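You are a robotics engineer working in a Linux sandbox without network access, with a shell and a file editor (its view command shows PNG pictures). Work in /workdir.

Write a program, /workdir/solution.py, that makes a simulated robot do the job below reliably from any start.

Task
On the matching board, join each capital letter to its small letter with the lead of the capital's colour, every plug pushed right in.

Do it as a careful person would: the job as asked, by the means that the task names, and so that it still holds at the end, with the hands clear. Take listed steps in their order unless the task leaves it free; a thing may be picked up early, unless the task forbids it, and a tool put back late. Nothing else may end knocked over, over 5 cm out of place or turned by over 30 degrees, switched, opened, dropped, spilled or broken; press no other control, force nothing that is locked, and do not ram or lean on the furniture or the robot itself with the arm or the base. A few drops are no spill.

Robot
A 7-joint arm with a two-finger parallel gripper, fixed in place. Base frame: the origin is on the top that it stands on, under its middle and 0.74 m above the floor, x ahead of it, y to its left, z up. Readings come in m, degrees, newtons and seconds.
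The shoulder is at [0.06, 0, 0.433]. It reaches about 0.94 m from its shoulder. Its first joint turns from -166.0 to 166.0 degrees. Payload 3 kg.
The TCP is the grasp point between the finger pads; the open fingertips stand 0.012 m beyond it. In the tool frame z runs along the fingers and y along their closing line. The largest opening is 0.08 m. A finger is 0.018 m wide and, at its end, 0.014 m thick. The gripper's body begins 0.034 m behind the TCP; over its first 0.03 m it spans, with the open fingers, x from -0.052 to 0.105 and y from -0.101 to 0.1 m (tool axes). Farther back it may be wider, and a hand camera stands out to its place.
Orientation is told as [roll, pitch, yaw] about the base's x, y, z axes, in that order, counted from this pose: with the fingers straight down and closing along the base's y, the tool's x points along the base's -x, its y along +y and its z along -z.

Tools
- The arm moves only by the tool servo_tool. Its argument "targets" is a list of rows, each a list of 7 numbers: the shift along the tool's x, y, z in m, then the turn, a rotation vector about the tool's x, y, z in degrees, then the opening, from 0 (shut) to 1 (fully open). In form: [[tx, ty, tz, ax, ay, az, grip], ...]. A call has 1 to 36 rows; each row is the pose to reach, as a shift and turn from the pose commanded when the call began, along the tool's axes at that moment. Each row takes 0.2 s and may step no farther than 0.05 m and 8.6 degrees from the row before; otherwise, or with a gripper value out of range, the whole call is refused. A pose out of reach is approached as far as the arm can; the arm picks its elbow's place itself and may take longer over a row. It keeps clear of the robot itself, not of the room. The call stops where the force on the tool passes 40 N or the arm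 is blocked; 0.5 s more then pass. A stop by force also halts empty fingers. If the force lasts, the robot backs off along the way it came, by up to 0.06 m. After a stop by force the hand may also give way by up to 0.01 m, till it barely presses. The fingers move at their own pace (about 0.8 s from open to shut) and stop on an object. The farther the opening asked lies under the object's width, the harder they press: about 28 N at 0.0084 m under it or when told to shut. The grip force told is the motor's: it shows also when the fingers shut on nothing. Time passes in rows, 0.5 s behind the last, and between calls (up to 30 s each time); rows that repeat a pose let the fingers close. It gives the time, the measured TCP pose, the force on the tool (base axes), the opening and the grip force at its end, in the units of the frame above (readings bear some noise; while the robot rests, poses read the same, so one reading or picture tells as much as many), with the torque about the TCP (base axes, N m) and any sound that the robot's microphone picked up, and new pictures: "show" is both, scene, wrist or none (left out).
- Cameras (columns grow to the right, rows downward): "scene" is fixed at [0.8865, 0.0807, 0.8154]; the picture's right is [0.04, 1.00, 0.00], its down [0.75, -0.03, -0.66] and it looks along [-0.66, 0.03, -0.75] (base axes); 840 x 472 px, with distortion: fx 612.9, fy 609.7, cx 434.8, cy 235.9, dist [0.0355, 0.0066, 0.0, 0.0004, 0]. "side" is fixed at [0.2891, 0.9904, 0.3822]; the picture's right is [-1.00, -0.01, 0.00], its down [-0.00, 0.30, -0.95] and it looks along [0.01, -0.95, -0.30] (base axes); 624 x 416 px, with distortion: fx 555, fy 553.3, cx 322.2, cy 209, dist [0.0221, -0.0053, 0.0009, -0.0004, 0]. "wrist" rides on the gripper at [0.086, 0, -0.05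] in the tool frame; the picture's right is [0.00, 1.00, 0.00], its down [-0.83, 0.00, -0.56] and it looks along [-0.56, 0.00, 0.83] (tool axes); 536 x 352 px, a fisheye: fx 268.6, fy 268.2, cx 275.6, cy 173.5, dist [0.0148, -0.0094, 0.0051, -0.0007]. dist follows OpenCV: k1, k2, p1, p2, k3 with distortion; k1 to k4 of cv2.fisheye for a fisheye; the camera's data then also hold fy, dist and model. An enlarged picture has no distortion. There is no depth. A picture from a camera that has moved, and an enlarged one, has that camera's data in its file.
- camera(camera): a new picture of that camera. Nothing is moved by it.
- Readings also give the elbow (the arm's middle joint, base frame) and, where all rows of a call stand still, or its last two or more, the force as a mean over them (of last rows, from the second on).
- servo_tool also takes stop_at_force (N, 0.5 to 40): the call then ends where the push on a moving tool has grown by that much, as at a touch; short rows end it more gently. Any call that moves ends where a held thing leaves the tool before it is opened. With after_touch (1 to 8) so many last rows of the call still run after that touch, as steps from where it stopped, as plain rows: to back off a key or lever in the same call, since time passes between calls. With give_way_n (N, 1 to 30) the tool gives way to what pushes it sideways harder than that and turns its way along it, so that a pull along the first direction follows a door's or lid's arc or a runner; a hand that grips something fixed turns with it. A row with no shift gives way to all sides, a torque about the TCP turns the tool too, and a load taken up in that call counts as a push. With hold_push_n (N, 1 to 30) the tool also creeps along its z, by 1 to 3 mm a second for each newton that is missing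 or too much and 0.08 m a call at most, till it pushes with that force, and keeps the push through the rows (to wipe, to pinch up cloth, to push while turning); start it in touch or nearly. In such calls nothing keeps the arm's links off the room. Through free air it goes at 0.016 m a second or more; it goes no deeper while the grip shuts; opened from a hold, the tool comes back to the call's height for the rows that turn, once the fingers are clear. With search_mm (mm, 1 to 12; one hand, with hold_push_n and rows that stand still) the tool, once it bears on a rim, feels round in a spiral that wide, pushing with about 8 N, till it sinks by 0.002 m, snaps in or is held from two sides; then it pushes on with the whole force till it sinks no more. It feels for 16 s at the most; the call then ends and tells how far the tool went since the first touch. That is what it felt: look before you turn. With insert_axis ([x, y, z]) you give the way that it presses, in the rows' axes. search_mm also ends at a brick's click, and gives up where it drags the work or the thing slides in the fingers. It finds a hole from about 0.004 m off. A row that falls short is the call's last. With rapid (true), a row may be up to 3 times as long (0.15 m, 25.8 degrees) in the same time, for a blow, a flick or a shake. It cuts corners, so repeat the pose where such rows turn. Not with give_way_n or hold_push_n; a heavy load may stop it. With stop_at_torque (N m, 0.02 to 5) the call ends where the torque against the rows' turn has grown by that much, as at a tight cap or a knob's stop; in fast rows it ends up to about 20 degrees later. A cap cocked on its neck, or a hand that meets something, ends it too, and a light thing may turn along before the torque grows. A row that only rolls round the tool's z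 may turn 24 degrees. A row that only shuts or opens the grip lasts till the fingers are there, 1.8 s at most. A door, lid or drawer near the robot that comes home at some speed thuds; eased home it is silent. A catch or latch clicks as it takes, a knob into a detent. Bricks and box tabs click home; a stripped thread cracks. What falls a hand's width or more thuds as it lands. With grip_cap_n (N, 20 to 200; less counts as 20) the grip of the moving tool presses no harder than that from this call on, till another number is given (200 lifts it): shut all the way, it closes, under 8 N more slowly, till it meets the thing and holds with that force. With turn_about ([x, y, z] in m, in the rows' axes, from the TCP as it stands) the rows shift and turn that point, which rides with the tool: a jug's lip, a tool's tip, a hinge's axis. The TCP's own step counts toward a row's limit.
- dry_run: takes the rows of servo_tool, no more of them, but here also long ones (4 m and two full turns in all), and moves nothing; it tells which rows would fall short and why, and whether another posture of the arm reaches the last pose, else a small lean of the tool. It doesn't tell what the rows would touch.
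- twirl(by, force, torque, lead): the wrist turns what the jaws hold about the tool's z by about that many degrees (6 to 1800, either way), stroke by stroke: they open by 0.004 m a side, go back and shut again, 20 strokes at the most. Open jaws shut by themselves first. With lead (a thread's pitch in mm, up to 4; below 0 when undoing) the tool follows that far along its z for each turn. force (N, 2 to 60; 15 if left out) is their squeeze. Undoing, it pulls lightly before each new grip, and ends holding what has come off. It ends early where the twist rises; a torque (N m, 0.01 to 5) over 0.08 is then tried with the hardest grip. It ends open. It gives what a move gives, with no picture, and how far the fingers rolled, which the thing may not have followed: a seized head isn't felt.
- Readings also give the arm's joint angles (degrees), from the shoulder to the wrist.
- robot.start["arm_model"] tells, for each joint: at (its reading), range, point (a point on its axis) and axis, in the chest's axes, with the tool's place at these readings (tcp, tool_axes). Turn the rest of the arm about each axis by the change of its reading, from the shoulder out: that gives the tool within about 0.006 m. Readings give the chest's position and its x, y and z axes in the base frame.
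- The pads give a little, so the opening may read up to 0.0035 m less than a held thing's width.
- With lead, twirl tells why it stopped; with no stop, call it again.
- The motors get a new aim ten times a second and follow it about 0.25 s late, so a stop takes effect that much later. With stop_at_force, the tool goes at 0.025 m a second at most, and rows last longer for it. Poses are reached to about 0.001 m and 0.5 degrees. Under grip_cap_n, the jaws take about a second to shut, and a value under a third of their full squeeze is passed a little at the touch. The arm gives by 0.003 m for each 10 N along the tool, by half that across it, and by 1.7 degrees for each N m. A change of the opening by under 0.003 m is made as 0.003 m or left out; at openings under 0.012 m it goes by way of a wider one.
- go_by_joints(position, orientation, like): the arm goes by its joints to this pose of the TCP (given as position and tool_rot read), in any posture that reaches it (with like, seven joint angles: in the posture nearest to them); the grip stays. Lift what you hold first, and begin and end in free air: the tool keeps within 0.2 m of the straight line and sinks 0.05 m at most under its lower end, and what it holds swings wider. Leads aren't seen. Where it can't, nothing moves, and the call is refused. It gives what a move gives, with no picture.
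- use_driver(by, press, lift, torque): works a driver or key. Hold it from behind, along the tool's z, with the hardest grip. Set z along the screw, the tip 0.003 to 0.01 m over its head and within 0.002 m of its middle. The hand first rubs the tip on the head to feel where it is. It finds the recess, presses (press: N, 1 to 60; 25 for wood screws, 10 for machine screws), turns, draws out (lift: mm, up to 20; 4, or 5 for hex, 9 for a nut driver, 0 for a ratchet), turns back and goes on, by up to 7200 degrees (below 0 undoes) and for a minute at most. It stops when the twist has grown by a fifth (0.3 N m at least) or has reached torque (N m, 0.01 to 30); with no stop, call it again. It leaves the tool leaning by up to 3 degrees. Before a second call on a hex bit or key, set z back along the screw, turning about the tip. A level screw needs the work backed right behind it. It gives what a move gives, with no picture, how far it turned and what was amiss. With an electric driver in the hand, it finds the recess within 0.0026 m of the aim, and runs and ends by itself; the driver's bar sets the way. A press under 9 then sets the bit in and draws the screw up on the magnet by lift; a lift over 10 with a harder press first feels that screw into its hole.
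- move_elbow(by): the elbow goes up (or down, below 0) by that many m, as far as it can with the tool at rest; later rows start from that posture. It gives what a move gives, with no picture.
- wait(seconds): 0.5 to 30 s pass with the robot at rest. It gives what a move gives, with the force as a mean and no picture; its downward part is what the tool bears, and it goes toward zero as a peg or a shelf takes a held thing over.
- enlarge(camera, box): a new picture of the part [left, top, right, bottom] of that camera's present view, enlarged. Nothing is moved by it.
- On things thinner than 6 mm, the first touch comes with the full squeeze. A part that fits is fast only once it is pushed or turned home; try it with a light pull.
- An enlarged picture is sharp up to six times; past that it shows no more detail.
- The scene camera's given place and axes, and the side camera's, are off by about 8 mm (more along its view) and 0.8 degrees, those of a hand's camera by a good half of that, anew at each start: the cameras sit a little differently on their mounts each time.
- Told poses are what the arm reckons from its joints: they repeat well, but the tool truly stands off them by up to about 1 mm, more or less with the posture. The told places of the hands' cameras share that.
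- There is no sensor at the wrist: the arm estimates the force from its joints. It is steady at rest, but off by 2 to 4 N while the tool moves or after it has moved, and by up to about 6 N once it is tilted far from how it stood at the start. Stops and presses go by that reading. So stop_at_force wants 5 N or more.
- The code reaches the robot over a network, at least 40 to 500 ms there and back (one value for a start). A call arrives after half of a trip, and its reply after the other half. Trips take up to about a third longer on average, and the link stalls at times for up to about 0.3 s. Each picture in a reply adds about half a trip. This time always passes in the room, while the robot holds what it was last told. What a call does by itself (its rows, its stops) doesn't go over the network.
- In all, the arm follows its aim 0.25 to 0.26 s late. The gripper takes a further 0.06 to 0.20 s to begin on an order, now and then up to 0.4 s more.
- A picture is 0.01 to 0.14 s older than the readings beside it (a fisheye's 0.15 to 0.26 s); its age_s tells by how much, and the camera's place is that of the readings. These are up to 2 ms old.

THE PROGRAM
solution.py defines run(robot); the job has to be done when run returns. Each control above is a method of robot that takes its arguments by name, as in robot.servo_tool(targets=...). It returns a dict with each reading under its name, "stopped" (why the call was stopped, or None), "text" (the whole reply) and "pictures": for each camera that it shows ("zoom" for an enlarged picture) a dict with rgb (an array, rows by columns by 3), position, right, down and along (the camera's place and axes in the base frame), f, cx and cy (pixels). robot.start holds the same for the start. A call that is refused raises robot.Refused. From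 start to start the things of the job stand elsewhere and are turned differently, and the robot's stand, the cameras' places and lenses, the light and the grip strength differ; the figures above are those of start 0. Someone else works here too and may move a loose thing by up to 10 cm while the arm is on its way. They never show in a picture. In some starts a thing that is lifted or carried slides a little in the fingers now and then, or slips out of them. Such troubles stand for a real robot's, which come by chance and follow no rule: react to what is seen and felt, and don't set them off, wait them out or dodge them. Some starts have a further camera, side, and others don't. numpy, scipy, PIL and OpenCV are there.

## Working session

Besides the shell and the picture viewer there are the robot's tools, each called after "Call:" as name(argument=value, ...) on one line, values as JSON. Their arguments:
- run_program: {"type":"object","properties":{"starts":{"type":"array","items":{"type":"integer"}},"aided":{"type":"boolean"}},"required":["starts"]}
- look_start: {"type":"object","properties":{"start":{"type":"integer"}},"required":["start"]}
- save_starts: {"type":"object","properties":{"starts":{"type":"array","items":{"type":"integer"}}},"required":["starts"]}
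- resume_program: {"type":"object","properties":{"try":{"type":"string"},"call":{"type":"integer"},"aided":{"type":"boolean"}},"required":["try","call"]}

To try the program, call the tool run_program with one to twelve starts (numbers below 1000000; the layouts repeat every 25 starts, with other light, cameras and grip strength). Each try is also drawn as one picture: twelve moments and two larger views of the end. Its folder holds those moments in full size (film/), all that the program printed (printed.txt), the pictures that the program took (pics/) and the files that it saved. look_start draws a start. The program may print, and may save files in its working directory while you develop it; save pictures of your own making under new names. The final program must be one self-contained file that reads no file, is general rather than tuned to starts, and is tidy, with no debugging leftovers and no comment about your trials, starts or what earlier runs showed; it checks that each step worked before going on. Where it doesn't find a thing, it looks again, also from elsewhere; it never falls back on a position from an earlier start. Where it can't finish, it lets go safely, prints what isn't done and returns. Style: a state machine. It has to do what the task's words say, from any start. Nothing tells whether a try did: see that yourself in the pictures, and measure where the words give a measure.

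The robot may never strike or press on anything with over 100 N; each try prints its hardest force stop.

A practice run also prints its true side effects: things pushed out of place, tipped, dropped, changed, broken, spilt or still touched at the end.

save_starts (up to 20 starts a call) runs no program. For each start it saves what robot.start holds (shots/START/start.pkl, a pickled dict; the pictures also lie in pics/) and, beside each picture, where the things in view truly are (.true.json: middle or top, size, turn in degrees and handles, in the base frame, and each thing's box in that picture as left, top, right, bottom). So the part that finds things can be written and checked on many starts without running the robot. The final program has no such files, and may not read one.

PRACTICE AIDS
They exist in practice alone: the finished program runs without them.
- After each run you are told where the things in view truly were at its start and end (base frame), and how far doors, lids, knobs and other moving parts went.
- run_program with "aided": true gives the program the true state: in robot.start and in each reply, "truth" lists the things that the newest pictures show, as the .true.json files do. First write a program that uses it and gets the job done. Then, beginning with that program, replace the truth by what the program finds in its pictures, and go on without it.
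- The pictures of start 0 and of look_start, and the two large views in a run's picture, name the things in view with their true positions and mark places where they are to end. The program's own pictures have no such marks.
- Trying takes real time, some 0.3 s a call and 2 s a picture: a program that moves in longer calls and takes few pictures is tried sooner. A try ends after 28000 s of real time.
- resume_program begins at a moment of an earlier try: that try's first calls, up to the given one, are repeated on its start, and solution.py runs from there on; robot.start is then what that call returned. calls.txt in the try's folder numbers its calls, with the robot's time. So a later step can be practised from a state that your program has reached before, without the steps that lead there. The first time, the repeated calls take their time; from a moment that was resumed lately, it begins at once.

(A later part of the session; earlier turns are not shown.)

```bash
cd /workdir; cat dev/parts/55_joints.py dev/parts/60_arm.py dev/parts/70_plan.py
```

```text
# ----------------------------------------------------------------------------- postures

class Joints:
    """The arm's chain of joints, for telling ahead which postures a path will take it through."""

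    def __init__(self, start):
        model = start['arm_model']
        chest = Frame(np.array(start['chest position']), np.array(start['chest axes']).T)
        self.zero = np.radians(model['at'])
        self.low, self.high = np.radians(model['range']).T
        self.points, self.axes = chest.at(model['point']), np.array(model['axis']) @ chest.axes.T
        self.tool = Frame(chest.at(model['tcp']), chest.axes @ np.array(model['tool_axes']).T)

    def chain(self, angles):
        """The tool's pose, and a point on each joint's axis with that axis."""
        turn, shift, points, axes = np.eye(3), np.zeros(3), np.zeros((7, 3)), np.zeros((7, 3))
        for k, own in enumerate(turned(self.axes * (angles - self.zero)[:, None])):
            points[k], axes[k] = turn @ self.points[k] + shift, turn @ self.axes[k]
            turn = turn @ own
            shift = points[k] - turn @ self.points[k]
        return Frame(turn @ self.tool.place + shift, turn @ self.tool.axes), points, axes

    def rates(self, angles):
        """The tool's pose, and how it and the elbow's height change with each joint."""
        tool, points, axes = self.chain(angles)
        rise = np.cross(axes, points[3] - points)[:, 2] * (np.arange(7) < 3)
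        return tool, np.vstack([np.cross(axes, tool.place - points).T, 0.3 * axes.T]), rise

    def solve(self, angles, pose):
        """The posture for a pose close by, with the least motion of the joints; or None."""
        for _ in range(8):
            tool, rates, _ = self.rates(angles)
            error = np.append(pose.place - tool.place, 0.3 * Rotation.from_matrix(pose.axes @ tool.axes.T).as_rotvec())
            if np.linalg.norm(error) < 0.001:
                return angles
            for _ in range(2):
                step = rates.T @ np.linalg.solve(rates @ rates.T + 1e-4 * np.eye(6), error)
                rates = rates * ((angles + step > self.low) & (angles + step < self.high))
            angles = np.clip(angles + step, self.low, self.high)
        return None

    def postures(self, pose):
        """The postures for a pose, with the elbow up and the wrist bent one way or the other."""
        wrist = pose.at([0, 0, -WRIST]) - SHOULDER
        fold = np.arccos(min(np.linalg.norm(wrist) / 0.74, 1.0))
        arm = [np.arctan2(wrist[1], wrist[0]), np.arccos(unit(wrist)[2]) - 1.1 * fold, 0.0, 2.0 * fold + 0.4]
        tool, _, axes = self.chain(np.array([*arm, 0.0, 0.0, 0.0]))
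        frame = np.column_stack([np.cross(axes[5], axes[4]), axes[5], axes[4]])
        roll, bend, spin = Rotation.from_matrix(frame.T @ pose.axes @ tool.axes.T @ frame).as_euler('ZYZ')
        spin *= np.sign(axes[6] @ axes[4])
        middle = (self.low + self.high) / 2
        seeds = np.array([[*arm, roll, bend, spin], [*arm, roll + np.pi, -bend, spin + np.pi]])
        seeds = middle + (seeds - middle + np.pi) % (2 * np.pi) - np.pi
        inset = np.radians(15.0)
        found = [self.solve(seed, pose) for seed in np.clip(seeds, self.low + inset, self.high - inset)]
        return [angles for angles in found if angles is not None]

    def between(self, first, last, start, goal):
        """Poses on the straight line from start to goal, turned as the hand is on its way from one posture to the other."""
        count = int(max(np.degrees(np.abs(last - first).max()) / 25.0, np.linalg.norm(goal.place - start.place) / 0.08)) + 1
        return [Frame(start.place + part * (goal.place - start.place), self.chain(first + part * (last - first))[0].axes)
                for part in np.arange(1, count) / count]

    def elbow_up(self, angles):
        """The posture that comes of raising the elbow as far as it goes; the same one if that would twist the arm."""
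        first, pose, before = angles, self.chain(angles)[0], None
        for _ in range(60):
            _, rates, rise = self.rates(angles)
            way = np.linalg.svd(rates)[2][-1]
            way = way * np.sign(way @ rise)
            if before is not None and way @ before < 0 or self.margin(angles + 0.07 * way) < 0.0:
                break
            moved = self.solve(angles + 0.07 * way, pose)
            if moved is None:
                break
            angles, before = moved, way
        return first if self.twist(angles) > max(self.twist(first), 45.0) else angles

    @staticmethod
    def twist(angles):
        """How far the upper arm is turned about itself."""
        return abs(np.degrees(angles[2]))

    def comfort(self, angles):
        """1 for a posture far from all that makes the arm fall short, down to 0."""
        return min(0.1 + self.margin(angles) / 10.0, self.clearance(angles) / 0.015,
                   (175.0 - self.twist(angles)) / 105.0, 0.3 + abs(np.degrees(angles[5])) / 25.0, 1.0)

    def margin(self, angles):
        return np.degrees(np.minimum(angles - self.low, self.high - angles).min())

    def clearance(self, angles):
        """How far the arm is from the things on the table, from its own foot and from whatever is behind its stand."""
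        _, points, axes = self.chain(angles)
        wrist = points[5] + np.outer([-0.08, 0.0, 0.08], axes[5])
        balls = np.concatenate([wrist, wrist - 0.12 * axes[4]])
        behind = points[3, 0] - (STAND_MIDDLE - STAND_HALF)[0] - 0.06
        return min(balls[:, 2].min() - 0.015, stand_gap(balls).min(), behind) - LINK_RADIUS

# ----------------------------------------------------------------------------- the arm

def hand_axes(yaw, lean):
    """Fingers down, camera toward yaw + 180 degrees; the hand leans away from that side by lean."""
    return Rotation.from_euler('yz', [lean, yaw], degrees=True).as_matrix() @ TOOL_DOWN


def yaw_of(pose):
    return azimuth(pose.axes[:, 1]) - 90.0


def bearing(point):
    return azimuth(point - SHOULDER)


def radius(point):
    return np.linalg.norm(level(point - SHOULDER))


def too_close(pose):
    """Whether the arm would have to fold too tightly for this pose, or lean its upper arm back."""
    wrist = pose.at([0, 0, -WRIST])
    out, up = radius(wrist), wrist[2] - SHOULDER[2]
    return np.hypot(out, up) < 0.32 or np.hypot(out + 0.05, up - 0.32) < 0.39 or radius(pose.at([0, 0, -0.05])) < 0.22


def lifted(pose, height=0.0):
    """The pose at this height or higher, and far enough out from the shoulder."""
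    pose = pose.shifted(max(height - pose.place[2], 0.0) * UP)
    while too_close(pose):
        pose = pose.shifted(0.01 * heading(bearing(pose.place)))
    return pose


def pointed(axes, way):
    """The hand's axes after the least turn that points its fingers this way."""
    return Rotation.align_vectors([way], [axes[:, 2]])[0].as_matrix() @ axes


def viewpoint(target, distance, yaw, lean):
    """The hand's pose from which its camera looks straight at the target."""
    axes = hand_axes(yaw, lean)
    return Frame(target - axes @ (distance * EYE.axes[:, 2] + EYE.place), axes)


def stages(start, poses):
    """The poses in runs that go only a little way round the shoulder; on a longer way the elbow would be left behind."""
    runs = [[]]
    for pose in poses:
        if runs[-1] and abs(wrap(bearing(pose.place) - bearing(start.place))) > 45.0:
            start = runs[-1][-1]
            runs.append([])
        runs[-1].append(pose)
    return runs


class Path:
    """Straight moves through some poses, measured in steps of at most this length and this turn."""

    def __init__(self, poses, length, degrees):
        turns = Rotation.from_matrix([pose.axes for pose in poses])
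        self.places = np.array([pose.place for pose in poses])
        steps = np.maximum(np.linalg.norm(np.diff(self.places, axis=0), axis=1) / length,
                           np.degrees((turns[:-1].inv() * turns[1:]).magnitude()) / degrees)
        self.marks = np.concatenate([[0.0], np.cumsum(steps + 1e-6)])
        self.turns, self.steps = Slerp(self.marks, turns), self.marks[-1]

    def at(self, steps):
        steps = np.minimum(steps, self.steps)
        places = np.column_stack([np.interp(steps, self.marks, self.places[:, k]) for k in range(3)])
        return [Frame(*pose) for pose in zip(places, self.turns(steps).as_matrix())]


class Arm:
    """Moves and pictures.  Every move is reckoned from the pose last measured."""

    def __init__(self, robot):
        self.robot = robot
        self.joints = Joints(robot.start)
        self.lens = robot.start['pictures']['wrist']
        self.mount = np.zeros(6)
        self.bias = np.zeros(3)     # from the arm's readings to the camera's
        self.opening = robot.start['finger_gap']
        self.sounds = Counter()
        self.note(robot.start)

    def note(self, reply):
        self.reply = reply
        axes = Rotation.from_euler('xyz', reply['tool_rot'], degrees=True).as_matrix() @ TOOL_DOWN
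        self.pose = Frame(reply['position'] + self.bias, axes)
        self.angles = np.radians(reply['joint angles'])
        self.sounds.update((reply.get('heard') or '').replace(',', ' ').split())
        return reply

    @property
    def gap(self):
        return self.reply['finger_gap']

    def rows(self, poses):
        grip = float(np.clip(self.opening / WIDEST, 0.0, 1.0))
        return [[*map(float, self.pose.local(pose.place)),
                 *map(float, Rotation.from_matrix(self.pose.axes.T @ pose.axes).as_rotvec(degrees=True)), grip]
                for pose in poses]

    def rehearse(self, *legs):
        """How easily the arm would go these ways (1 with room to spare, 0 not at all), and its posture after them.

        It raises its elbow before each of them.
        """
        angles, pose, ease = self.angles, self.pose, 1.0
        for leg in filter(None, legs):
            angles, path = self.joints.elbow_up(angles), Path([pose, *leg], 0.1, 20.0)
            for pose in path.at(np.union1d(np.arange(1.0, path.steps), path.marks[1:])):
                angles = self.joints.solve(angles, pose)
                if angles is None:
                    return 0.0, None
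                ease = min(ease, self.joints.comfort(angles))
        return max(ease, 0.0), angles

    def route(self, before, after, shape=lifted):
        """The easiest way through the poses before and on to the first of those after, and its ease with the rest.

        shape(pose) gives the pose to be taken instead of one on the way, or None if there is none.
        """
        best, first = (None, 0.0), self.rehearse(before)[1]
        for last in self.joints.postures(after[0]) if first is not None else []:
            path = [*before, *map(shape, self.joints.between(first, last, [self.pose, *before][-1], after[0])), after[0]]
            if all(path) and best[1] < 0.9:
                best = max(best, (path, self.rehearse(*stages(self.pose, path), after[1:])[0]), key=lambda way: way[1])
        return best

    def raise_elbow(self):
        if np.abs(self.joints.elbow_up(self.angles) - self.angles).max() > 0.15:
            self.note(self.robot.move_elbow(by=0.4))

    def take(self, path, step=0.04):
        """Goes a way from route.  False if the arm doesn't get there."""
        for stage in stages(self.pose, path):
            self.raise_elbow()
            if not self.follow(stage, step) or not self.pose.near(stage[-1], 0.015, 3.0):
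                return False
        self.raise_elbow()
        return True

    def follow(self, poses, step=0.04, rest=1, **guard):
        """Goes through the poses, starting and ending each call gently.  False if it was stopped on the way."""
        path = Path([self.pose, *poses], step, 7.5)
        calls = int(np.ceil(path.steps / 22))
        count = int(np.ceil(path.steps / calls))
        paces = np.ones(count) if count < 4 else np.concatenate([[0.35, 0.7], np.ones(count - 2), [0.7, 0.35]])
        for call in range(calls):
            parts = np.append(np.cumsum(paces) / paces.sum(), np.ones(rest if call == calls - 1 else 0))
            poses = path.at((call + parts) * path.steps / calls)
            if self.note(self.robot.servo_tool(targets=self.rows(poses), **guard))['stopped']:
                return False
            if not self.pose.near(poses[-1], 0.02, 4.0):
                return False
        return True

    def feel(self, poses, force=8.0, step=0.005):
        """Goes slowly and stops at a touch.  True if nothing was touched."""
        return self.follow(poses, step, rest=1, stop_at_force=force)

    def settle(self, pose, distance=0.0003):
        for _ in range(3):
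            if self.pose.near(pose, distance, 0.4) or not self.feel([pose], 12.0):
                break

    def grip(self, opening):
        self.opening = opening
        self.note(self.robot.servo_tool(targets=self.rows([self.pose] * 2)))

    def travel(self, goal):
        """Takes the empty hand to a pose in free air; where it can't from its posture, then from a plain one."""
        return self.joints.twist(self.angles) < 70.0 and self.go_over(goal) or self.unwind() and self.go_over(goal)

    def go_over(self, goal):
        if self.pose.near(goal, 0.002, 1.0):
            return True
        if self.pose.near(goal, 0.15, 25.0) and min(self.pose.place[2], goal.place[2]) > 0.16 and self.rehearse([goal])[0] > 0.5:
            return self.follow([goal], rest=2)
        height = min(TRAVEL_HEIGHT, max(self.pose.place[2], goal.place[2]) + 0.1)
        path, _ = self.route([lifted(self.pose, height)], [lifted(goal, height), goal])
        return path is not None and self.take(path) and self.follow([goal], rest=2)

    def look_down(self, target, distance, yaw):
        """Takes the camera over a place: straight over it, or where that is far out, as nearly as may be."""
        poses = [lifted(viewpoint(target, distance, yaw, lean)) for lean in (34.0, 24.0, 14.0, 4.0)]
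        return self.travel(next((pose for pose in poses if np.linalg.norm(pose.at([0, 0, -WRIST]) - SHOULDER) < 0.64), poses[-1]))

    def unwind(self, height=TRAVEL_HEIGHT + 0.1):
        """Goes by the joints to a plain posture, with the fingers down."""
        self.follow([lifted(self.pose, height)])
        ahead = float(np.clip(bearing(self.pose.place), -70.0, 70.0))
        pose = Frame(level(SHOULDER, height) + 0.42 * heading(ahead), hand_axes(ahead, 0.0))
        try:
            self.note(self.robot.go_by_joints(position=pose.place.tolist(), orientation=[0.0, 0.0, ahead],
                                              like=np.degrees(self.joints.postures(pose)[0]).tolist()))
        except self.robot.Refused:
            return False
        return True

    def look(self, points):
        """An enlarged picture of the hand camera that takes in these points, as far as it can."""
        eye = Frame(self.pose.at(EYE.place), self.pose.axes @ EYE.axes)
        local = Frame(eye.at(self.mount[:3]), eye.axes @ turned(self.mount[3:])).local(np.reshape(points, (-1, 3)))
< truncated lines 307-375 >

    def stands(self, plug, eye=None):
        """Whether a plug that was seen (from eye alone, if given) is one of those in the sockets."""
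        axes = [self.board.socket(index) + np.outer([0.0, 0.015, 0.03], UP) for index in self.seated]
        return any(segment_gap(axis, plug.middle, plug.middle if eye is None else eye).min() < 0.012 for axis in axes)

    def support(self, point):
        return self.board.place[2] if self.board.gap(point) < 0 else 0.0

    def table_margin(self, points):
        return min((points[..., :2] - self.table[0]).min(), (self.table[1] - points[..., :2]).min())


class Clutter:
    """Where the leads lie on the table, as all of the pictures that take in a place show it."""

    def __init__(self, pictures, palette, board, grid):
        self.grid, self.plugs = grid, []
        points = grid.points(CORD_RADIUS)
        seen = np.array([picture.shows(points) for picture in pictures])
        self.leads = []
        for lead in range(len(palette.colours)):
            shares = np.array([picture.sample(points, palette.mask(picture, lead)) for picture in pictures])
            lying = (np.where(seen, shares, 1.0).min(0) > 0.3) & seen.any(0) & (board.gap(points) > 0.004)
            labels, _ = ndimage.label(ndimage.binary_dilation(lying, iterations=2))
            spans = [0] + [np.hypot(r.stop - r.start, c.stop - c.start) for r, c in ndimage.find_objects(labels)]
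            self.leads.append(lying & (np.array(spans)[labels] * grid.step > 0.035))

    def distances(self, leads):
        """How far it is from each cell to any of these leads."""
        free = ~np.array(self.leads)[list(leads)].any(0)
        return np.minimum(cv2.distanceTransform(free.astype(np.uint8), cv2.DIST_L2, 5) * self.grid.step, 1.0)

    def strangers(self, lead):
        return self.distances([other for other in range(len(self.leads)) if other != lead])

    def lies_under(self, lead, other):
        """Whether the other lead's cord hides more pieces of this one's than the other way round."""
        disc = cv2.getStructuringElement(cv2.MORPH_ELLIPSE, (21, 21))
        hidden = []
        for lower, upper in ((lead, other), (other, lead)):
            wide = cv2.dilate(self.leads[lower].astype(np.uint8), np.ones((3, 3), np.uint8))
            hidden.append(ndimage.label(self.leads[upper] & (cv2.morphologyEx(wide, cv2.MORPH_CLOSE, disc) > wide))[1])
        return hidden[0] > hidden[1]

    def held_down_at(self, lead, board, plug):
        """The place to lift a lead over by this plug: where its cord goes under the board, else a little way along it."""
        cells = self.grid.points(0.0)[self.leads[lead]]
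        edge = cells[board.gap(cells) < 0.012]
        if len(edge) > 3:
            return edge[segment_gap(edge, *plug.at([0.0, 0.25])).argmin()]
        toward = level(cells.mean(0) - plug.middle) if len(cells) else np.zeros(3)
        return level(plug.middle) + unit(toward) * min(np.linalg.norm(toward), 0.08)

    def cords(self, lead):
        """Places on the lead's cord, each with the way that it runs there."""
        cells = np.argwhere(self.leads[lead]) * self.grid.step + self.grid.low
        left, found = cells, []
        while len(left):
            near = cells[np.linalg.norm(cells - left[0], axis=1) < 0.009]
            left = left[np.linalg.norm(left - left[0], axis=1) > 0.012]
            if len(near) > 8:
                spread, ways = np.linalg.eigh(np.cov(near.T))
                if spread[0] < 0.0019 ** 2 and spread[1] > 0.004 ** 2:
                    found.append((level(near.mean(0), CORD_RADIUS), level(ways[:, 1])))
        return found


# ----------------------------------------------------------------------------- planning

@dataclass
class Grasp:
    pose: Frame
    opening: float
    cost: float
    plug: Plug              # for a grasp of the cord, only its place and direction
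    by_cord: bool

    @property
    def approach(self):
        """From where the hand last looks, down to the grasp."""
        outward = heading(bearing(self.pose.place)) * np.clip(0.30 - radius(self.pose.place), 0.0, 0.05)
        return [self.pose.shifted(0.06 * UP + outward), self.pose.shifted(0.02 * UP), self.pose]


def finger_drop(lean):
    """How far the leaning fingers reach below the TCP."""
    return 0.009 * abs(np.sin(np.radians(lean))) + 0.012 * np.cos(np.radians(lean))


def pinch(point, yaw, lean, support):
    return Frame(level(point, max(point[2], support + finger_drop(lean))), hand_axes(yaw, lean))


def from_behind(middle, way):
    """The pose for the right grasp of a plug that lies flat on the table."""
    return pinch(level(middle - (GRIP_BACK - BARREL / 2) * way), azimuth(way) + 180, PICK_LEAN, 0.0)


def gripped(lead):
    """A plug in the tool's axes, as the right grasp holds it."""
    plug = Plug(lead, PLUG_RADIUS * UP, heading(0.0))
    return plug.seen_from(from_behind(plug.middle, plug.axis))


def grip_angle(held):
    return np.degrees(np.arctan2(held.axis[2], abs(held.axis[0])))


def awkwardness(pose):
    """0 for a pose that the arm takes easily, about 1 where it hardly can."""
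    wrist = pose.at([0, 0, -WRIST])
    outward = heading(bearing(pose.place))
    folded = (0.35 - np.linalg.norm(wrist - SHOULDER)) / 0.07
    bent_back = (pose.axes[:, 2] @ outward - 0.58) / 0.18
    cramped = (0.21 - radius(pose.place) + 0.07 * pose.axes[:, 2] @ outward) / 0.06
    return max(folded, bent_back, cramped, (radius(wrist) - 0.62) / 0.1, 0.0)


def pressed_flat(plug, room):
    """How the plug will lie once the leaning hand has pressed its rising cord down."""
    support = room.support(plug.tip)
    if plug.tip[2] > support + 0.0075 or not -5.0 < plug.dip < 28.0 or room.support(plug.at(0.07)) != support:
        return plug
    axis = heading(azimuth(plug.axis))
    return Plug(plug.lead, level(plug.tip - (PIN + BARREL / 2) * axis, support + PLUG_RADIUS), axis)


def grasps(room, clutter, lead, plugs, tried):
    """The ways to take the lead that there is room for, best first; those like the poses tried before come late.

    The best is from behind a plug, leaning so that it can go straight to its socket.  Any
    other grasp of a plug, or at last of the cord, only serves to lay it down somewhere better.
    """
    strangers = clutter.strangers(lead)
    anything = clutter.distances(range(len(clutter.leads)))
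    found = []

    def offer(point, yaw, lean, opening, cost, plug, by_cord=False):
        grasp = Grasp(pinch(point, yaw, lean, room.support(point)), opening, cost, plug, by_cord)
        effort = awkwardness(grasp.pose)
        if effort > 1.3 or grasp.pose.at(BODY)[:, 2].min() < 0.004:
            return
        fingers = finger_points(opening)
        hand = np.concatenate([fingers, BODY])
        clear = room.clearance(np.concatenate([pose.at(BODY) for pose in grasp.approach]))
        if clear < 0.003 or room.clearance(grasp.pose.shifted(0.004 * UP).at(fingers)) < 0.003:
            return
        points = grasp.pose.at(hand)
        low = points[points[:, 2] < grasp.pose.place[2] + 0.02]
        jaws = point + np.outer(np.linspace(-0.5, 0.5, 9) * opening, grasp.pose.axes[:, 1])
        loose = [segment_gap(np.concatenate([low, jaws]), *other.at([-0.004, BARREL + 0.004])).min() - PLUG_RADIUS
                 for other in clutter.plugs if other is not plug]
        treads = points[:len(fingers)][points[:len(fingers), 2] < 0.005]
        loose += [clutter.grid.read(anything, treads, 0.05).min(initial=0.05),
                  clutter.grid.read(strangers, jaws, 0.05).min()]
        if min(loose) > 0.001:
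            grasp.cost += 1.5 * effort ** 2 + max(1 - clear / 0.015, 0) + max(1 - min(loose) / 0.005, 0)
            grasp.cost += sum(2.0 * grasp.pose.near(pose, 0.015, 20.0) + grasp.pose.near(pose, 0.02, 181.0) for pose in tried)
            found.append(grasp)

    for plug in plugs:
        flat, ahead = pressed_flat(plug, room), azimuth(plug.axis)
        for slant in (0, -12, 12, -24, 24, -40, 40, -55, 55):
            opening = (2 * PLUG_RADIUS + 0.018 * abs(np.sin(np.radians(slant)))) / np.cos(np.radians(slant)) + 0.011
            lean = min(PICK_LEAN, GRIP_ANGLE - flat.dip)
            if abs(slant) < 30 and lean + flat.dip > PICK_LEAN - 3:
                offer(flat.at(GRIP_BACK), ahead + 180 + slant, lean, opening, abs(slant) / 20, plug)
            for side, lean in product((180, 0), (35, 20, 0, -15, -30)):
                offer(plug.middle, ahead + side + slant, lean, opening,
                      3.5 + abs(slant) / 20 + 1.5 * (side == 0) + abs(lean - 10) / 60, plug)
    for point, way in clutter.cords(lead):
        ends = [(np.linalg.norm(plug.at(BARREL + RELIEF + 0.02) - point), plug) for plug in plugs]
        distance, plug = min(ends, key=lambda end: end[0], default=(0.1, None))
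        ahead = azimuth(way if plug is None else way * np.sign(way @ (plug.middle - point)))
        for slant, side, lean in product((0, -30, 30), (180, 0), (20, 0, -20)):
            offer(point, ahead + side + slant, lean, 0.014 + abs(slant) * 0.0003,
                  7.5 + 15 * distance + abs(slant) / 30 + (side == 0) / 2 + abs(lean) / 60,
                  Plug(lead, point, heading(ahead)), True)
    return sorted(found, key=lambda grasp: grasp.cost)


def berth_cost(room, grid, strangers, middle, way):
    """How poor a place this is for a plug to lie in until it is taken to its socket."""
    pose = from_behind(middle, way)
    margin = room.table_margin(middle + np.outer([0.03, -0.1], way))
    clear = room.clearance(pose.at(BODY))
    crowd = grid.read(strangers, middle + np.outer([0.03, 0.0, -0.04], way), 0.1).min()
    return (2 * awkwardness(pose) ** 2 + 3 * max(1 - margin / 0.09, 0) ** 2 + 10 * (margin < 0.02)
            + 2 * max(1 - clear / 0.035, 0) ** 2 + 2.5 * max(1 - crowd / 0.06, 0) ** 2)


def best_trail(room, clutter, lead, index):
    """The cost of the best direction from a capital in which to leave its lead's other plug lying, and that direction.

    The hand pushes the cord behind the capitals' row, so only from the row's ends can it run toward the front.
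    """
    strangers = clutter.strangers(lead)
    loose = clutter.distances([k for k in range(len(clutter.leads)) if k != lead and k not in room.seated.values()])
    socket = room.board.socket(index)
    empty = np.array([room.board.socket(k) for k in range(len(SOCKETS)) if k != index and k not in room.seated])
    angles = np.arange(-45 if index == len(COLUMNS) - 1 else 0, 226 if index == 0 else 181, 3)

    def cost(way):
        cord = socket + np.outer(np.linspace(0.06, TETHER, 20), way)
        crossed = clutter.grid.read(loose, cord, 0.1).min() < 0.015
        covered = (segment_gap(empty, socket, cord[-1]) < 0.025).sum()
        cramped = max(1 - box_gap(cord, STAND_MIDDLE, STAND_HALF).min() / 0.04, 0)
        return berth_cost(room, clutter.grid, strangers, cord[-1], way) + 1.5 * crossed + 0.5 * covered + 2 * cramped

    ways = [heading(azimuth(room.board.axes[:, 0]) + angle) for angle in angles]
    return min(((cost(way), way) for way in ways), key=lambda entry: entry[0])


def berths(room, clutter, lead, source, anchor):
    """Good places (cost, middle, way) to lay a plug down in that was taken up at source, best first.

    A plugged lead may be caught on others, so it isn't stretched farther than it lay; a loose one needs a free lane.
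    """
    strangers = clutter.strangers(lead)
    found = []
    for middle in Grid(room.table[0] + 0.06, room.table[1] - 0.06, 0.035).points(0.0).reshape(-1, 3):
        distance = np.linalg.norm(level(middle - source))
        if distance > 0.4 or room.board.gap(middle) < 0.04 or not 0.24 < radius(middle) < 0.6:
            continue
        if anchor is not None and np.linalg.norm(level(middle - anchor)) > TETHER:
            continue
        for way in map(heading, range(0, 360, 20)):
            if anchor is None:
                lane = middle - np.outer(np.linspace(0.05, 0.35, 11), way)
                gap = min(clutter.grid.read(strangers, lane, 0.1).min(), room.clearance(lane), room.table_margin(lane))
                cost = 2 * distance + 2.5 * max(1 - gap / 0.05, 0)
            else:
                stretch = np.linalg.norm(level(middle - anchor)) - max(np.linalg.norm(level(source - anchor)), 0.2)
                cost = 5 * distance + 40 * max(stretch, 0) + (wrap(azimuth(way) - azimuth(middle - anchor)) / 70) ** 2
            if cost < 5.0:
                found.append((cost + berth_cost(room, clutter.grid, strangers, middle, way), middle, way))
    return sorted(found, key=lambda entry: entry[0])


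def straightened(held, index):
    """The plug as its socket has to pivot it in the fingers, if it is held too flat for the hand to have room."""
    lack = np.clip(LEAST_ANGLES[index // len(COLUMNS)] - grip_angle(held), 0.0, 9.0)
    axis = turned([0.0, -np.radians(lack), 0.0]) @ held.axis
    return Plug(held.lead, held.at(GRIP_BACK) + (GRIP_BACK - BARREL / 2) * axis, axis)


def upright(held, board, index, turn, height):
    """The pose that holds the plug's tip this high over a socket, the hand leaning off over the small letters."""
    axis = straightened(held, index).axis
    behind = unit(np.cross(axis, np.cross([0.0, 0.0, -1.0], axis)))
    down, back = -board.axes[:, 2], board.axes @ heading(turn - 90.0)
    axes = np.column_stack([down, back, np.cross(down, back)]) @ np.array([axis, behind, np.cross(axis, behind)])
    return Frame(board.socket(index) - height * down - axes @ held.tip, axes)


def insertion_turns(room, held, index):
    """The ways (cost, turn) that the hand has room to lean in while it pushes this plug home, best first."""
    found = []
    for turn in (0, -5, 5, -10, 10, -20, 20, -30, 30, -45, 45):
        home = upright(straightened(held, index), room.board, index, turn, -PIN)
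        hand = home.at(np.concatenate([BODY, finger_points(0.026)]))
        clear = min(room.clearance(hand), hand[:, 2].min() - 0.004)
        if clear > 0.001:
            found.append((abs(turn) / 50 + max(1 - clear / 0.005, 0), turn))
    return sorted(found)


def cord_on_socket(board, index, views):
    """Where a cord lies on a socket's disc, as all these (picture, masks) views show it, and the way off the disc."""
    spots = lattice(*[np.arange(-0.0075, 0.0076, 0.0005)] * 2, CORD_RADIUS)
    spots = spots[np.linalg.norm(spots[:, :2], axis=1) < 0.0072]
    points = board.at(SOCKETS[index] + spots)[None]
    shares = np.min([[picture.sample(points, mask)[0] for mask in masks] for picture, masks in views], axis=0)
    covered = spots[shares.max(0) > 0.5] * [1, 1, 0]
    if len(covered) < 20:
        return None
    middle = covered.mean(0)
    across = middle if np.linalg.norm(middle) > 0.003 else level(np.linalg.eigh(np.cov(covered[:, :2].T))[1][:, 0])
    return board.axes @ middle, board.axes @ unit(across if across @ middle >= 0 else -across)
```

```bash
cd /workdir; tail -n 22 dev/parts/60_arm.py; sed -n 1,62p dev/parts/70_plan.py
```

```text
        except self.robot.Refused:
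            return False
        return True

    def look(self, points):
        """An enlarged picture of the hand camera that takes in these points, as far as it can."""
        eye = Frame(self.pose.at(EYE.place), self.pose.axes @ EYE.axes)
        local = Frame(eye.at(self.mount[:3]), eye.axes @ turned(self.mount[3:])).local(np.reshape(points, (-1, 3)))
        flat = np.clip(local[:, :2] / np.maximum(local[:, 2:], 1e-3), -1.5, 1.5)
        corners = np.array([[[x, y] for y in (flat[:, 1].min(), flat[:, 1].max())]
                            for x in (flat[:, 0].min(), flat[:, 0].max())])
        off = np.maximum(np.linalg.norm(corners, axis=-1, keepdims=True), 1e-9)
        pixels = [self.lens['cx'], self.lens['cy']] + self.lens['f'] * corners * np.arctan(off) / off
        size = np.array(self.lens['rgb'].shape[1::-1])
        low = np.clip([pixels[0, :, 0].max(), pixels[:, 0, 1].max()], 0, size - 40)
        high = np.clip([pixels[1, :, 0].min(), pixels[:, 1, 1].min()], low + 40, size)
        reply = self.robot.enlarge(camera='wrist', box=[int(v) for v in (*low, *high)])
        picture = Picture(reply['pictures']['zoom'], self.mount)
        axes = picture.told_axes @ EYE.axes.T
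        pose = Frame(picture.told_place - axes @ EYE.place, axes)
        self.bias, self.pose = self.bias + pose.place - self.pose.place, pose
        return picture

# ----------------------------------------------------------------------------- room for the hand

def lattice(xs, ys, zs):
    return np.stack(np.meshgrid(xs, ys, zs), -1).reshape(-1, 3)


def finger_points(opening):
    ys = opening / 2 + np.array([0.0, 0.005, 0.01, 0.014])
    pads = lattice([-0.009, -0.003, 0.003, 0.009], [*ys, *-ys], [0.012, 0.007, 0.002, -0.008])
    ys = opening / 2 + np.array([0.002, 0.014, 0.026])
    return np.concatenate([pads, lattice([-0.0105, 0.0105], [*ys, *-ys], [-0.02, -0.03])])


def body_points():
    span = np.linspace(-0.101, 0.101, 19)
    ring = np.array([heading(angle) for angle in range(0, 360, 30)])
    corners = [(0.091, -0.084), (0.109, -0.070), (0.096, -0.0515), (0.076, -0.064), (0.06, -0.08), (0.045, -0.09)]
    camera = np.concatenate([np.linspace(*side, 5, endpoint=False) for side in zip(corners, corners[1:])])
    return np.concatenate([
        lattice([-0.019, 0.0, 0.019], span, [-0.036]), lattice([-0.024, 0.024], span[::2], [-0.06, -0.085]),
        lattice([-0.052, -0.04], [-0.018, -0.006, 0.006, 0.018], [-0.048, -0.058, -0.07, -0.085]),
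        [(x, y, z) for x, z in camera for y in (-0.0125, 0.0125)],
        *[ring * size - [0, 0, back] for size, back in ((0.046, 0.112), (0.05, 0.15), (0.06, 0.19), (0.06, 0.24))]])


BODY = body_points()


def table_outline(picture):
    """The lowest and highest corner of the wooden top, as far as the picture shows it."""
    grid = Grid((-0.2, -0.9), (0.9, 0.9), 0.005)
    points = grid.points(0.0)
    wood = wood_colour(picture)
    warm = (chroma(picture.sample(points)) @ wood / (wood @ wood) > 0.68) & picture.shows(points)
    labels, count = ndimage.label(ndimage.binary_opening(warm, iterations=3))
    top = labels == 1 + np.bincount(labels.ravel(), minlength=2)[1:].argmax()
    x, y = np.ma.array(grid.x, mask=~top), np.ma.array(grid.y, mask=~top)
    return np.array([[np.ma.median(x.min(0)), np.ma.median(y.min(1))], [np.ma.median(x.max(0)), np.ma.median(y.max(1))]])


@dataclass
class Room:
    """What the hand has to keep clear of."""
    board: Board
    table: np.ndarray
    seated: dict = field(default_factory=dict)      # socket: lead

    def clearance(self, points):
        gaps = [box_gap(self.board.local(points), np.append(BOARD_MIDDLE, -0.05), np.append(BOARD_HALF, 0.05)),
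                stand_gap(points)]
        for index in self.seated:
            foot = self.board.socket(index)
            gaps.append(segment_gap(points, foot, foot + (BARREL + RELIEF - 0.004) * UP) - PLUG_RADIUS)
        return min(gap.min() for gap in gaps)

    def stands(self, plug, eye=None):
        """Whether a plug that was seen (from eye alone, if given) is one of those in the sockets."""
        axes = [self.board.socket(index) + np.outer([0.0, 0.015, 0.03], UP) for index in self.seated]
        return any(segment_gap(axis, plug.middle, plug.middle if eye is None else eye).min() < 0.012 for axis in axes)

    def support(self, point):
```

```bash
cd /workdir; sed -n 1,330p dev/parts/80_job.py
```

```text
# ----------------------------------------------------------------------------- the job

class Job:
    """The state machine.  Each state is a method that returns the next one, or None at the end.

    survey -> study -> overlook -> choose -> seek -> approach -> take -> lift -> carry -> align
    -> enter -> push -> release -> leave -> overlook ...  When no plug is left: inspect -> finish.

    A plug that can't be taken the right way where it lies, or has slid in the fingers, is laid down
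    elsewhere by relay.  A cord on the socket calls for sweep, a pin on the rim for withdraw, and a plug
    that stands out for press or pull_out.  What comes to nothing ends in let_go and a new look.
    """

    def __init__(self, robot):
        self.arm = Arm(robot)
        self.room = self.palette = self.clutter = None
        self.capitals, self.smalls = [], []     # the sockets of each lead
        self.home = set()                       # the sockets whose plugs are right in
        self.overview, self.in_vain = [], 0
        self.lead = self.socket = None          # the plug in work
        self.plugs, self.nearby = [], None      # what seek found
        self.grasp = self.held = None           # held is the plug in the tool's axes
        self.fit = False                        # whether it is held so that it can be plugged in
        self.slack = TAUT                       # how far it may be taken from its lead's other plug
        self.turn = 0.0                         # of the hand about the socket
        self.obstacle = None                    # a cord on the socket
        self.misses, self.presses, self.proud = 0, 0, 0.0
        self.snaps, self.pops = 0, 0            # heard before it was pushed in; heard and dealt with
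        self.tries, self.tried = Counter(), []

    def run(self):
        state = self.survey
        while state is not None:
            state = state()

    @property
    def board(self):
        return self.room.board

    @property
    def anchor(self):
        """The socket that the other plug of the lead in work is in, if any."""
        return next((self.board.socket(k) for k, lead in self.room.seated.items() if lead == self.lead), None)

    def spent(self, what, limit):
        self.tries[what] += 1
        return self.tries[what] > limit

    # ---- looking

    def view(self, picture, lead=None):
        return picture, self.palette.mask(picture, self.lead if lead is None else lead)

    def tile(self, lead):
        return np.array([SOCKETS[self.capitals[lead]][0], TILE_V])

    def empty_sockets(self):
        return [k for k in range(len(SOCKETS)) if k not in self.room.seated]

    def track_board(self, picture):
        """Brings the board's pose up to date from a picture from above.  False if it doesn't show."""
        board = self.board
        if not self.palette.tiles_fit(picture, board, self.capitals):
            board = spot_board(picture)
            if board is None:
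                return False
        for reach in (0.016, 0.004):
            sightings = sight_sockets(picture, board, self.empty_sockets(), reach)
            if sightings:
                board = fit_board(sightings, board, reach)
        if not self.palette.tiles_fit(picture, board, self.capitals):
            return False
        self.room.board = board
        return True

    def look_closely(self, target, across):
        """Finds the plugs and cords round a place from two sides."""
        pictures = []
        for side in (-1, 1):
            if not self.arm.look_down(level(target) + side * 0.055 * across, 0.28, bearing(target)):
                return False
            pictures.append(self.arm.look(square(level(target), 0.14)))
        self.nearby = Clutter(pictures, self.palette, self.board, Grid(target - 0.18, target + 0.18, 0.001))
        for lead in range(len(self.capitals)):
            views = [self.view(picture, lead) for picture in pictures]
            self.nearby.plugs += [plug for plug in locate_plugs(views, lead, self.board, self.tile(lead))
                                  if not self.room.stands(plug)]
        self.plugs = [plug for plug in self.nearby.plugs if plug.lead == self.lead]
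        return True

    def measure_held(self):
        """Measures how the plug sits in the fingers.  False if no plug is seen there."""
        guess = self.held.carried_by(self.arm.pose)
        side = self.arm.pose.axes[:, 1]
        picture = self.arm.look([guess.at(back) + side * off for back in (-0.007, 0.039) for off in (-0.01, 0.01)])
        plug = find_held(self.held.carried_by(self.arm.pose), self.arm.pose, self.view(picture))
        if plug is not None:
            self.held = plug.seen_from(self.arm.pose)
        return plug is not None

    # ---- states

    def survey(self):
        """Finds the table and, roughly, the board."""
        if self.spent('survey', 6):
            return self.finish
        middle = np.array([0.35, (0.0, 0.2, -0.2)[(self.tries['survey'] - 1) % 3], 0.0])
        self.arm.opening = WIDEST
        self.arm.look_down(middle, 0.55, bearing(middle))
        picture = self.arm.look(square(middle, 0.75))
        board = spot_board(picture)
        if board is None:
            return self.survey
        self.room = Room(board, table_outline(picture))
        return self.study

    def study(self):
        """Calibrates the hand camera on the sockets, and reads the letters and their colours."""
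        board, pictures, sightings = self.board, [], []
        for turn, lean, distance in ((-20, 34, 0.27), (80, 20, 0.27), (160, -10, 0.27), (160, -30, 0.22)):
            if self.arm.travel(viewpoint(board.place, distance, bearing(board.place) + turn, lean)):
                pictures.append(self.arm.look(board.at(square(np.zeros(3), np.append(BOARD_HALF + 0.02, 0.0)))))
                seen = sight_sockets(pictures[-1], board, range(len(SOCKETS)), 0.016)
                if len(seen) < 3:
                    return self.survey
                board = fit_board(seen, board, 0.03) if not sightings else board
                sightings += seen
        if len(pictures) < 3:
            return self.survey
        mount, board = calibrate(sightings, board)
        sightings = [s for picture in pictures for s in sight_sockets(picture, board, range(len(SOCKETS)), 0.003)]
        if len(sightings) < 6 * len(pictures):
            return self.survey
        self.arm.mount, self.room.board = calibrate(sightings, board)
        self.capitals = read_row(pictures, self.board, [0, 1, 2, 3], LETTERS)
        self.smalls = read_row(pictures, self.board, [4, 5, 6, 7], LETTERS.lower())
        self.palette = Palette(pictures, self.board, self.capitals)
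        return self.overlook

    def overlook(self):
        """Looks at the board and both sides of it from high up; after a look in vain, from elsewhere."""
        if self.in_vain > 12:
            return self.finish
        aside = (0.0, -0.2, 0.2)[self.in_vain % 3]
        middle = np.array([max(self.board.place[0], 0.3) + 0.03, self.board.place[1] * 0.8 + aside, 0.0])
        self.arm.opening = 0.014
        self.arm.look_down(middle, 0.52, bearing(middle) / 2)
        self.overview = [self.arm.look(square(level(self.board.place) + [0.02, side * 0.19, 0.0], 0.35)) for side in (-1, 1)]
        if not any(map(self.track_board, self.overview)) and not self.track_board(self.arm.look(square(middle, 0.5))):
            self.in_vain += 1
            return self.overlook
        self.clutter = Clutter(self.overview, self.palette, self.board, Grid(*self.room.table, 0.0015))
        return self.choose

    def choose(self):
        """Takes the next plug in work: the capitals first, and a lead that lies on top before one that lies under it."""
        seated = self.room.seated
        capitals = [(self.capitals.index(index), index) for index in (3, 2, 0, 1) if index not in seated]
        smalls = [(lead, self.smalls[lead]) for lead in reversed(seated.values()) if self.smalls[lead] not in seated]
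        for waiting in (capitals, smalls):
            waiting = [(lead, index) for lead, index in waiting if self.tries['seek', index] < MOST_TRIES]
            costs = [0.25 * rank + 0.5 * max(self.tries['seek', index] - 1, 0)
                     + 3.0 * any(self.clutter.lies_under(lead, other) for other, _ in waiting if other != lead)
                     + (best_trail(self.room, self.clutter, lead, index)[0] if lead not in seated.values() else 0.0)
                     for rank, (lead, index) in enumerate(waiting)]
            if waiting:
                self.lead, self.socket = waiting[np.argmin(costs)]
                return self.seek
        return self.inspect

    def seek(self):
        """Finds the lead's loose plugs, or failing that its cord."""
        self.tries['seek', self.socket] += 1
        self.arm.opening = WIDEST
        spots = [plug for picture in self.overview
                 for plug in spot_plugs(*self.view(picture), self.lead, self.board, self.tile(self.lead))
                 if not self.room.stands(plug, picture.place)]
        visited = []
        for place, way in [(plug.middle, plug.axis) for plug in spots] + self.clutter.cords(self.lead)[::6]:
            if len(visited) == 3 or any(np.linalg.norm(place - other) < 0.08 for other in visited):
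                continue
            visited.append(place)
            if self.look_closely(place - 0.02 * way, np.cross(UP, way)):
                if self.plugs or (not spots and self.nearby.cords(self.lead)):
                    self.in_vain = 0
                    return self.approach
        self.in_vain += 1
        return self.overlook

    def approach(self):
        """Brings the open fingers over the lead, for the best grasp in reach."""
        arm, best = self.arm, (np.inf, None, None)
        for grasp in grasps(self.room, self.nearby, self.lead, self.plugs, self.tried)[:60]:
            if grasp.cost > best[0]:
                break
            path, ease = arm.route([lifted(arm.pose, 0.22)], [lifted(grasp.approach[0], 0.22), *grasp.approach])
            if path is not None and grasp.cost + 2.0 * (1.0 - ease) ** 2 < best[0]:
                best = grasp.cost + 2.0 * (1.0 - ease) ** 2, grasp, path
        _, grasp, path = best
        if grasp is None:
            return self.overlook
        self.tried.append(grasp.pose)
        arrived = arm.take(path) and arm.follow(grasp.approach[:1], step=0.02, rest=2)
        self.grasp = self.confirm(grasp) if arrived else None
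        if self.grasp is None:
            return self.back_off
        arm.grip(grasp.opening)
        return self.take if arm.feel(self.grasp.approach[1:2]) else self.back_off

    def confirm(self, grasp):
        """The grasp corrected by a last look from just above it, or None if the lead is no longer there."""
        arm, plug, hover = self.arm, grasp.plug, self.arm.pose
        area = square(plug.middle, 0.035)
        views = [self.view(arm.look(area))]
        if grasp.by_cord:
            return grasp if views[0][0].sample(plug.middle + lattice(*[(-0.002, 0, 0.002)] * 2, 0)[None], views[0][1]).max() > 0.5 else None
        side = hover.axes[:, 1] * np.sign(hover.axes[:, 1] @ heading(bearing(hover.place)))
        aside = hover.shifted(0.035 * side)
        if self.room.clearance(aside.at(np.concatenate([BODY, finger_points(WIDEST)]))) > 0.005:
            arm.follow([aside], step=0.02, rest=2)
            views.append(self.view(arm.look(area)))
        seen, met = fit_plug(plug, views, doubt=lambda p: [(p.middle[2] - plug.middle[2]) / 0.002, (p.dip - plug.dip) / 4])
        if met < 0.5 or np.linalg.norm(seen.middle - plug.middle) > 0.006:
            return None
        spin = turned(np.radians(azimuth(seen.axis) - azimuth(plug.axis)) * UP)
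        place = level(seen.middle) + spin @ (grasp.pose.place - level(plug.middle))
        grasp = replace(grasp, pose=Frame(place, spin @ grasp.pose.axes), plug=seen)
        arm.follow(grasp.approach[:1], step=0.02, rest=0)
        return grasp

    def take(self):
        """Lowers the fingers round the lead, shuts them and lifts it a little."""
        arm, grasp = self.arm, self.grasp
        if not self.descend(grasp.pose):
            return self.back_off
        arm.grip(0.0)
        if not (self.holding() and arm.gap < 0.0085 if grasp.by_cord else self.holds_barrel()):
            return self.let_go
        self.held = grasp.plug.seen_from(arm.pose)
        self.held.middle[1], self.held.axis = 0.0, unit(self.held.axis * [1, 0, 1])
        arm.feel([arm.pose.shifted(0.025 * UP)], 15.0)
        self.fit = (not grasp.by_cord and self.held.axis[0] > 0 and self.measure_held() and grip_angle(self.held) > PICK_LEAN - 8.0
                    and np.linalg.norm(self.held.at(GRIP_BACK) - gripped(self.lead).at(GRIP_BACK)) < 0.006)
        return self.lift

    def descend(self, pose):
        """Lowers the fingers to a pose at the table.  False if something thicker than a cord is in the way."""
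        arm = self.arm
        if not arm.feel([pose.shifted(0.005 * UP)]) and arm.pose.place[2] > pose.place[2] + 0.006:
            return False
        arm.settle(pose.shifted(0.005 * UP), 0.0007)
        if not arm.feel([pose.shifted(-0.0025 * UP)], 5.0, 0.0012):
            arm.follow([arm.pose.shifted(0.0004 * UP)])
        return arm.pose.place[2] < pose.place[2] + 0.0052

    def holding(self):
        return self.arm.gap > 0.0008

    def holds_barrel(self):
        return 0.009 < self.arm.gap < 0.0135

    def aloft(self, pose):
        """The pose at the height that the lead is carried at, or None if that is out of its reach.

        A loose lead hangs free.  A plugged one is kept nearly straight, or it would loop over the back of the hand.
        """
        anchor = self.anchor
        if anchor is None:
            return lifted(pose, HANG_HEIGHT)
        for _ in range(2):
            out = np.linalg.norm(level(pose.place - anchor))
            height = anchor[2] + BARREL + RELIEF + np.sqrt(max(self.slack ** 2 - out ** 2, 0.07 ** 2))
            pose = lifted(replace(pose, place=level(pose.place, height)))
        return pose if np.linalg.norm(level(pose.place - anchor)) < self.slack + 0.01 else None

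    def way_up(self):
        """The best way to raise the lead, in two legs.  It rises over the rest of it, to peel that off and not drag it."""
        arm, pose, anchor = self.arm, self.arm.pose, self.anchor
        if anchor is not None:
            over = anchor + unit(level(pose.place - anchor)) * min(np.linalg.norm(level(pose.place - anchor)), 0.64 * self.slack)
            first, heights = level(pose.place, 0.15), ()
        else:
            over = self.clutter.held_down_at(self.lead, self.board, self.grasp.plug)
            first, heights = pose.place + min(0.3, 0.04 / np.linalg.norm(over - pose.place)) * level(over - pose.place) + 0.05 * UP, (0.15, 0.33)
        hand = np.concatenate([BODY, finger_points(2 * PLUG_RADIUS)])
        turns = [pose.axes, *[pointed(pose.axes, heading(bearing(over) + 180.0, dip)) for dip in (90.0, 65.0, 45.0, 30.0)]]
        best = np.inf, [Frame(first, pose.axes)], []
        for roll, axes in product((0.0, -70.0, 70.0), turns):
            axes = axes @ turned([0.0, 0.0, np.radians(roll)])
            rise = [*[lifted(Frame(level(over, height), axes)) for height in heights], self.aloft(Frame(over, axes))]
            if not all(rise):
                continue
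            cost = abs(roll) / 200 + max(np.linalg.norm(level(step.place - over)) for step in rise[:2]) / (0.03 if anchor is None else 0.3)
            path, ease = arm.route([Frame(first, pose.axes)], rise) if cost < best[0] else (None, 0.0)
            if path is not None:
                hands = np.array([step.at(hand) for step in Path([pose, *path], 0.03, 15.0).at(np.arange(1.0, 16.0))])
                cost += 3.0 * (1.0 - ease) ** 2 + 6.0 * (min(self.room.clearance(hands), hands[..., 2].min()) < 0.003)
                best = min(best, (cost, path, rise[1:]), key=lambda way: way[0])
        return best[1:]

    def lift(self):
        """Raises the lead clear of the table; a plugged one no farther than it comes easily."""
        arm, anchor = self.arm, self.anchor
        self.slack = TAUT
        if anchor is not None and self.grasp.by_cord:
            self.slack = max(np.linalg.norm(level(arm.pose.place - anchor)), 0.17)
        path, rise = self.way_up()
        arm.raise_elbow()
        if anchor is None:
            if arm.take(path, 0.015) and rise:
                arm.follow(rise, 0.015)
        elif not arm.feel(path, 7.0):
            self.slack = max(np.linalg.norm(arm.pose.place - anchor - (BARREL + RELIEF) * UP) - 0.03, 0.17)
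        if not self.holding():
            return self.let_go
        return self.carry if self.fit else self.relay

    def way_to_socket(self, turn, trail):
        """The poses from high over the socket down to the first look at it; a loose end is laid along the trail."""
        hover, anchor = upright(self.held, self.board, self.socket, turn, HOVER), self.anchor
        if anchor is not None:
            outward = unit(level(hover.axes[:, 0]))
            return [self.aloft(replace(hover, place=(anchor + hover.place) / 2 + 0.06 * outward)),
                    hover.shifted(0.06 * outward + 0.04 * UP), hover.shifted(0.04 * outward), hover]
        poses = []
        for distance, height in ((0.3, HANG_HEIGHT), (0.29, 0.3), (0.18, 0.245), (0.08, 0.19)):
            place = level(hover.place + distance * trail, height)
            yaw = wrap(yaw_of(hover) - bearing(place) - 180.0)
            pose = Frame(place, turned(-np.radians(max(yaw - 10.0, 0.0)) * UP) @ hover.axes)
```

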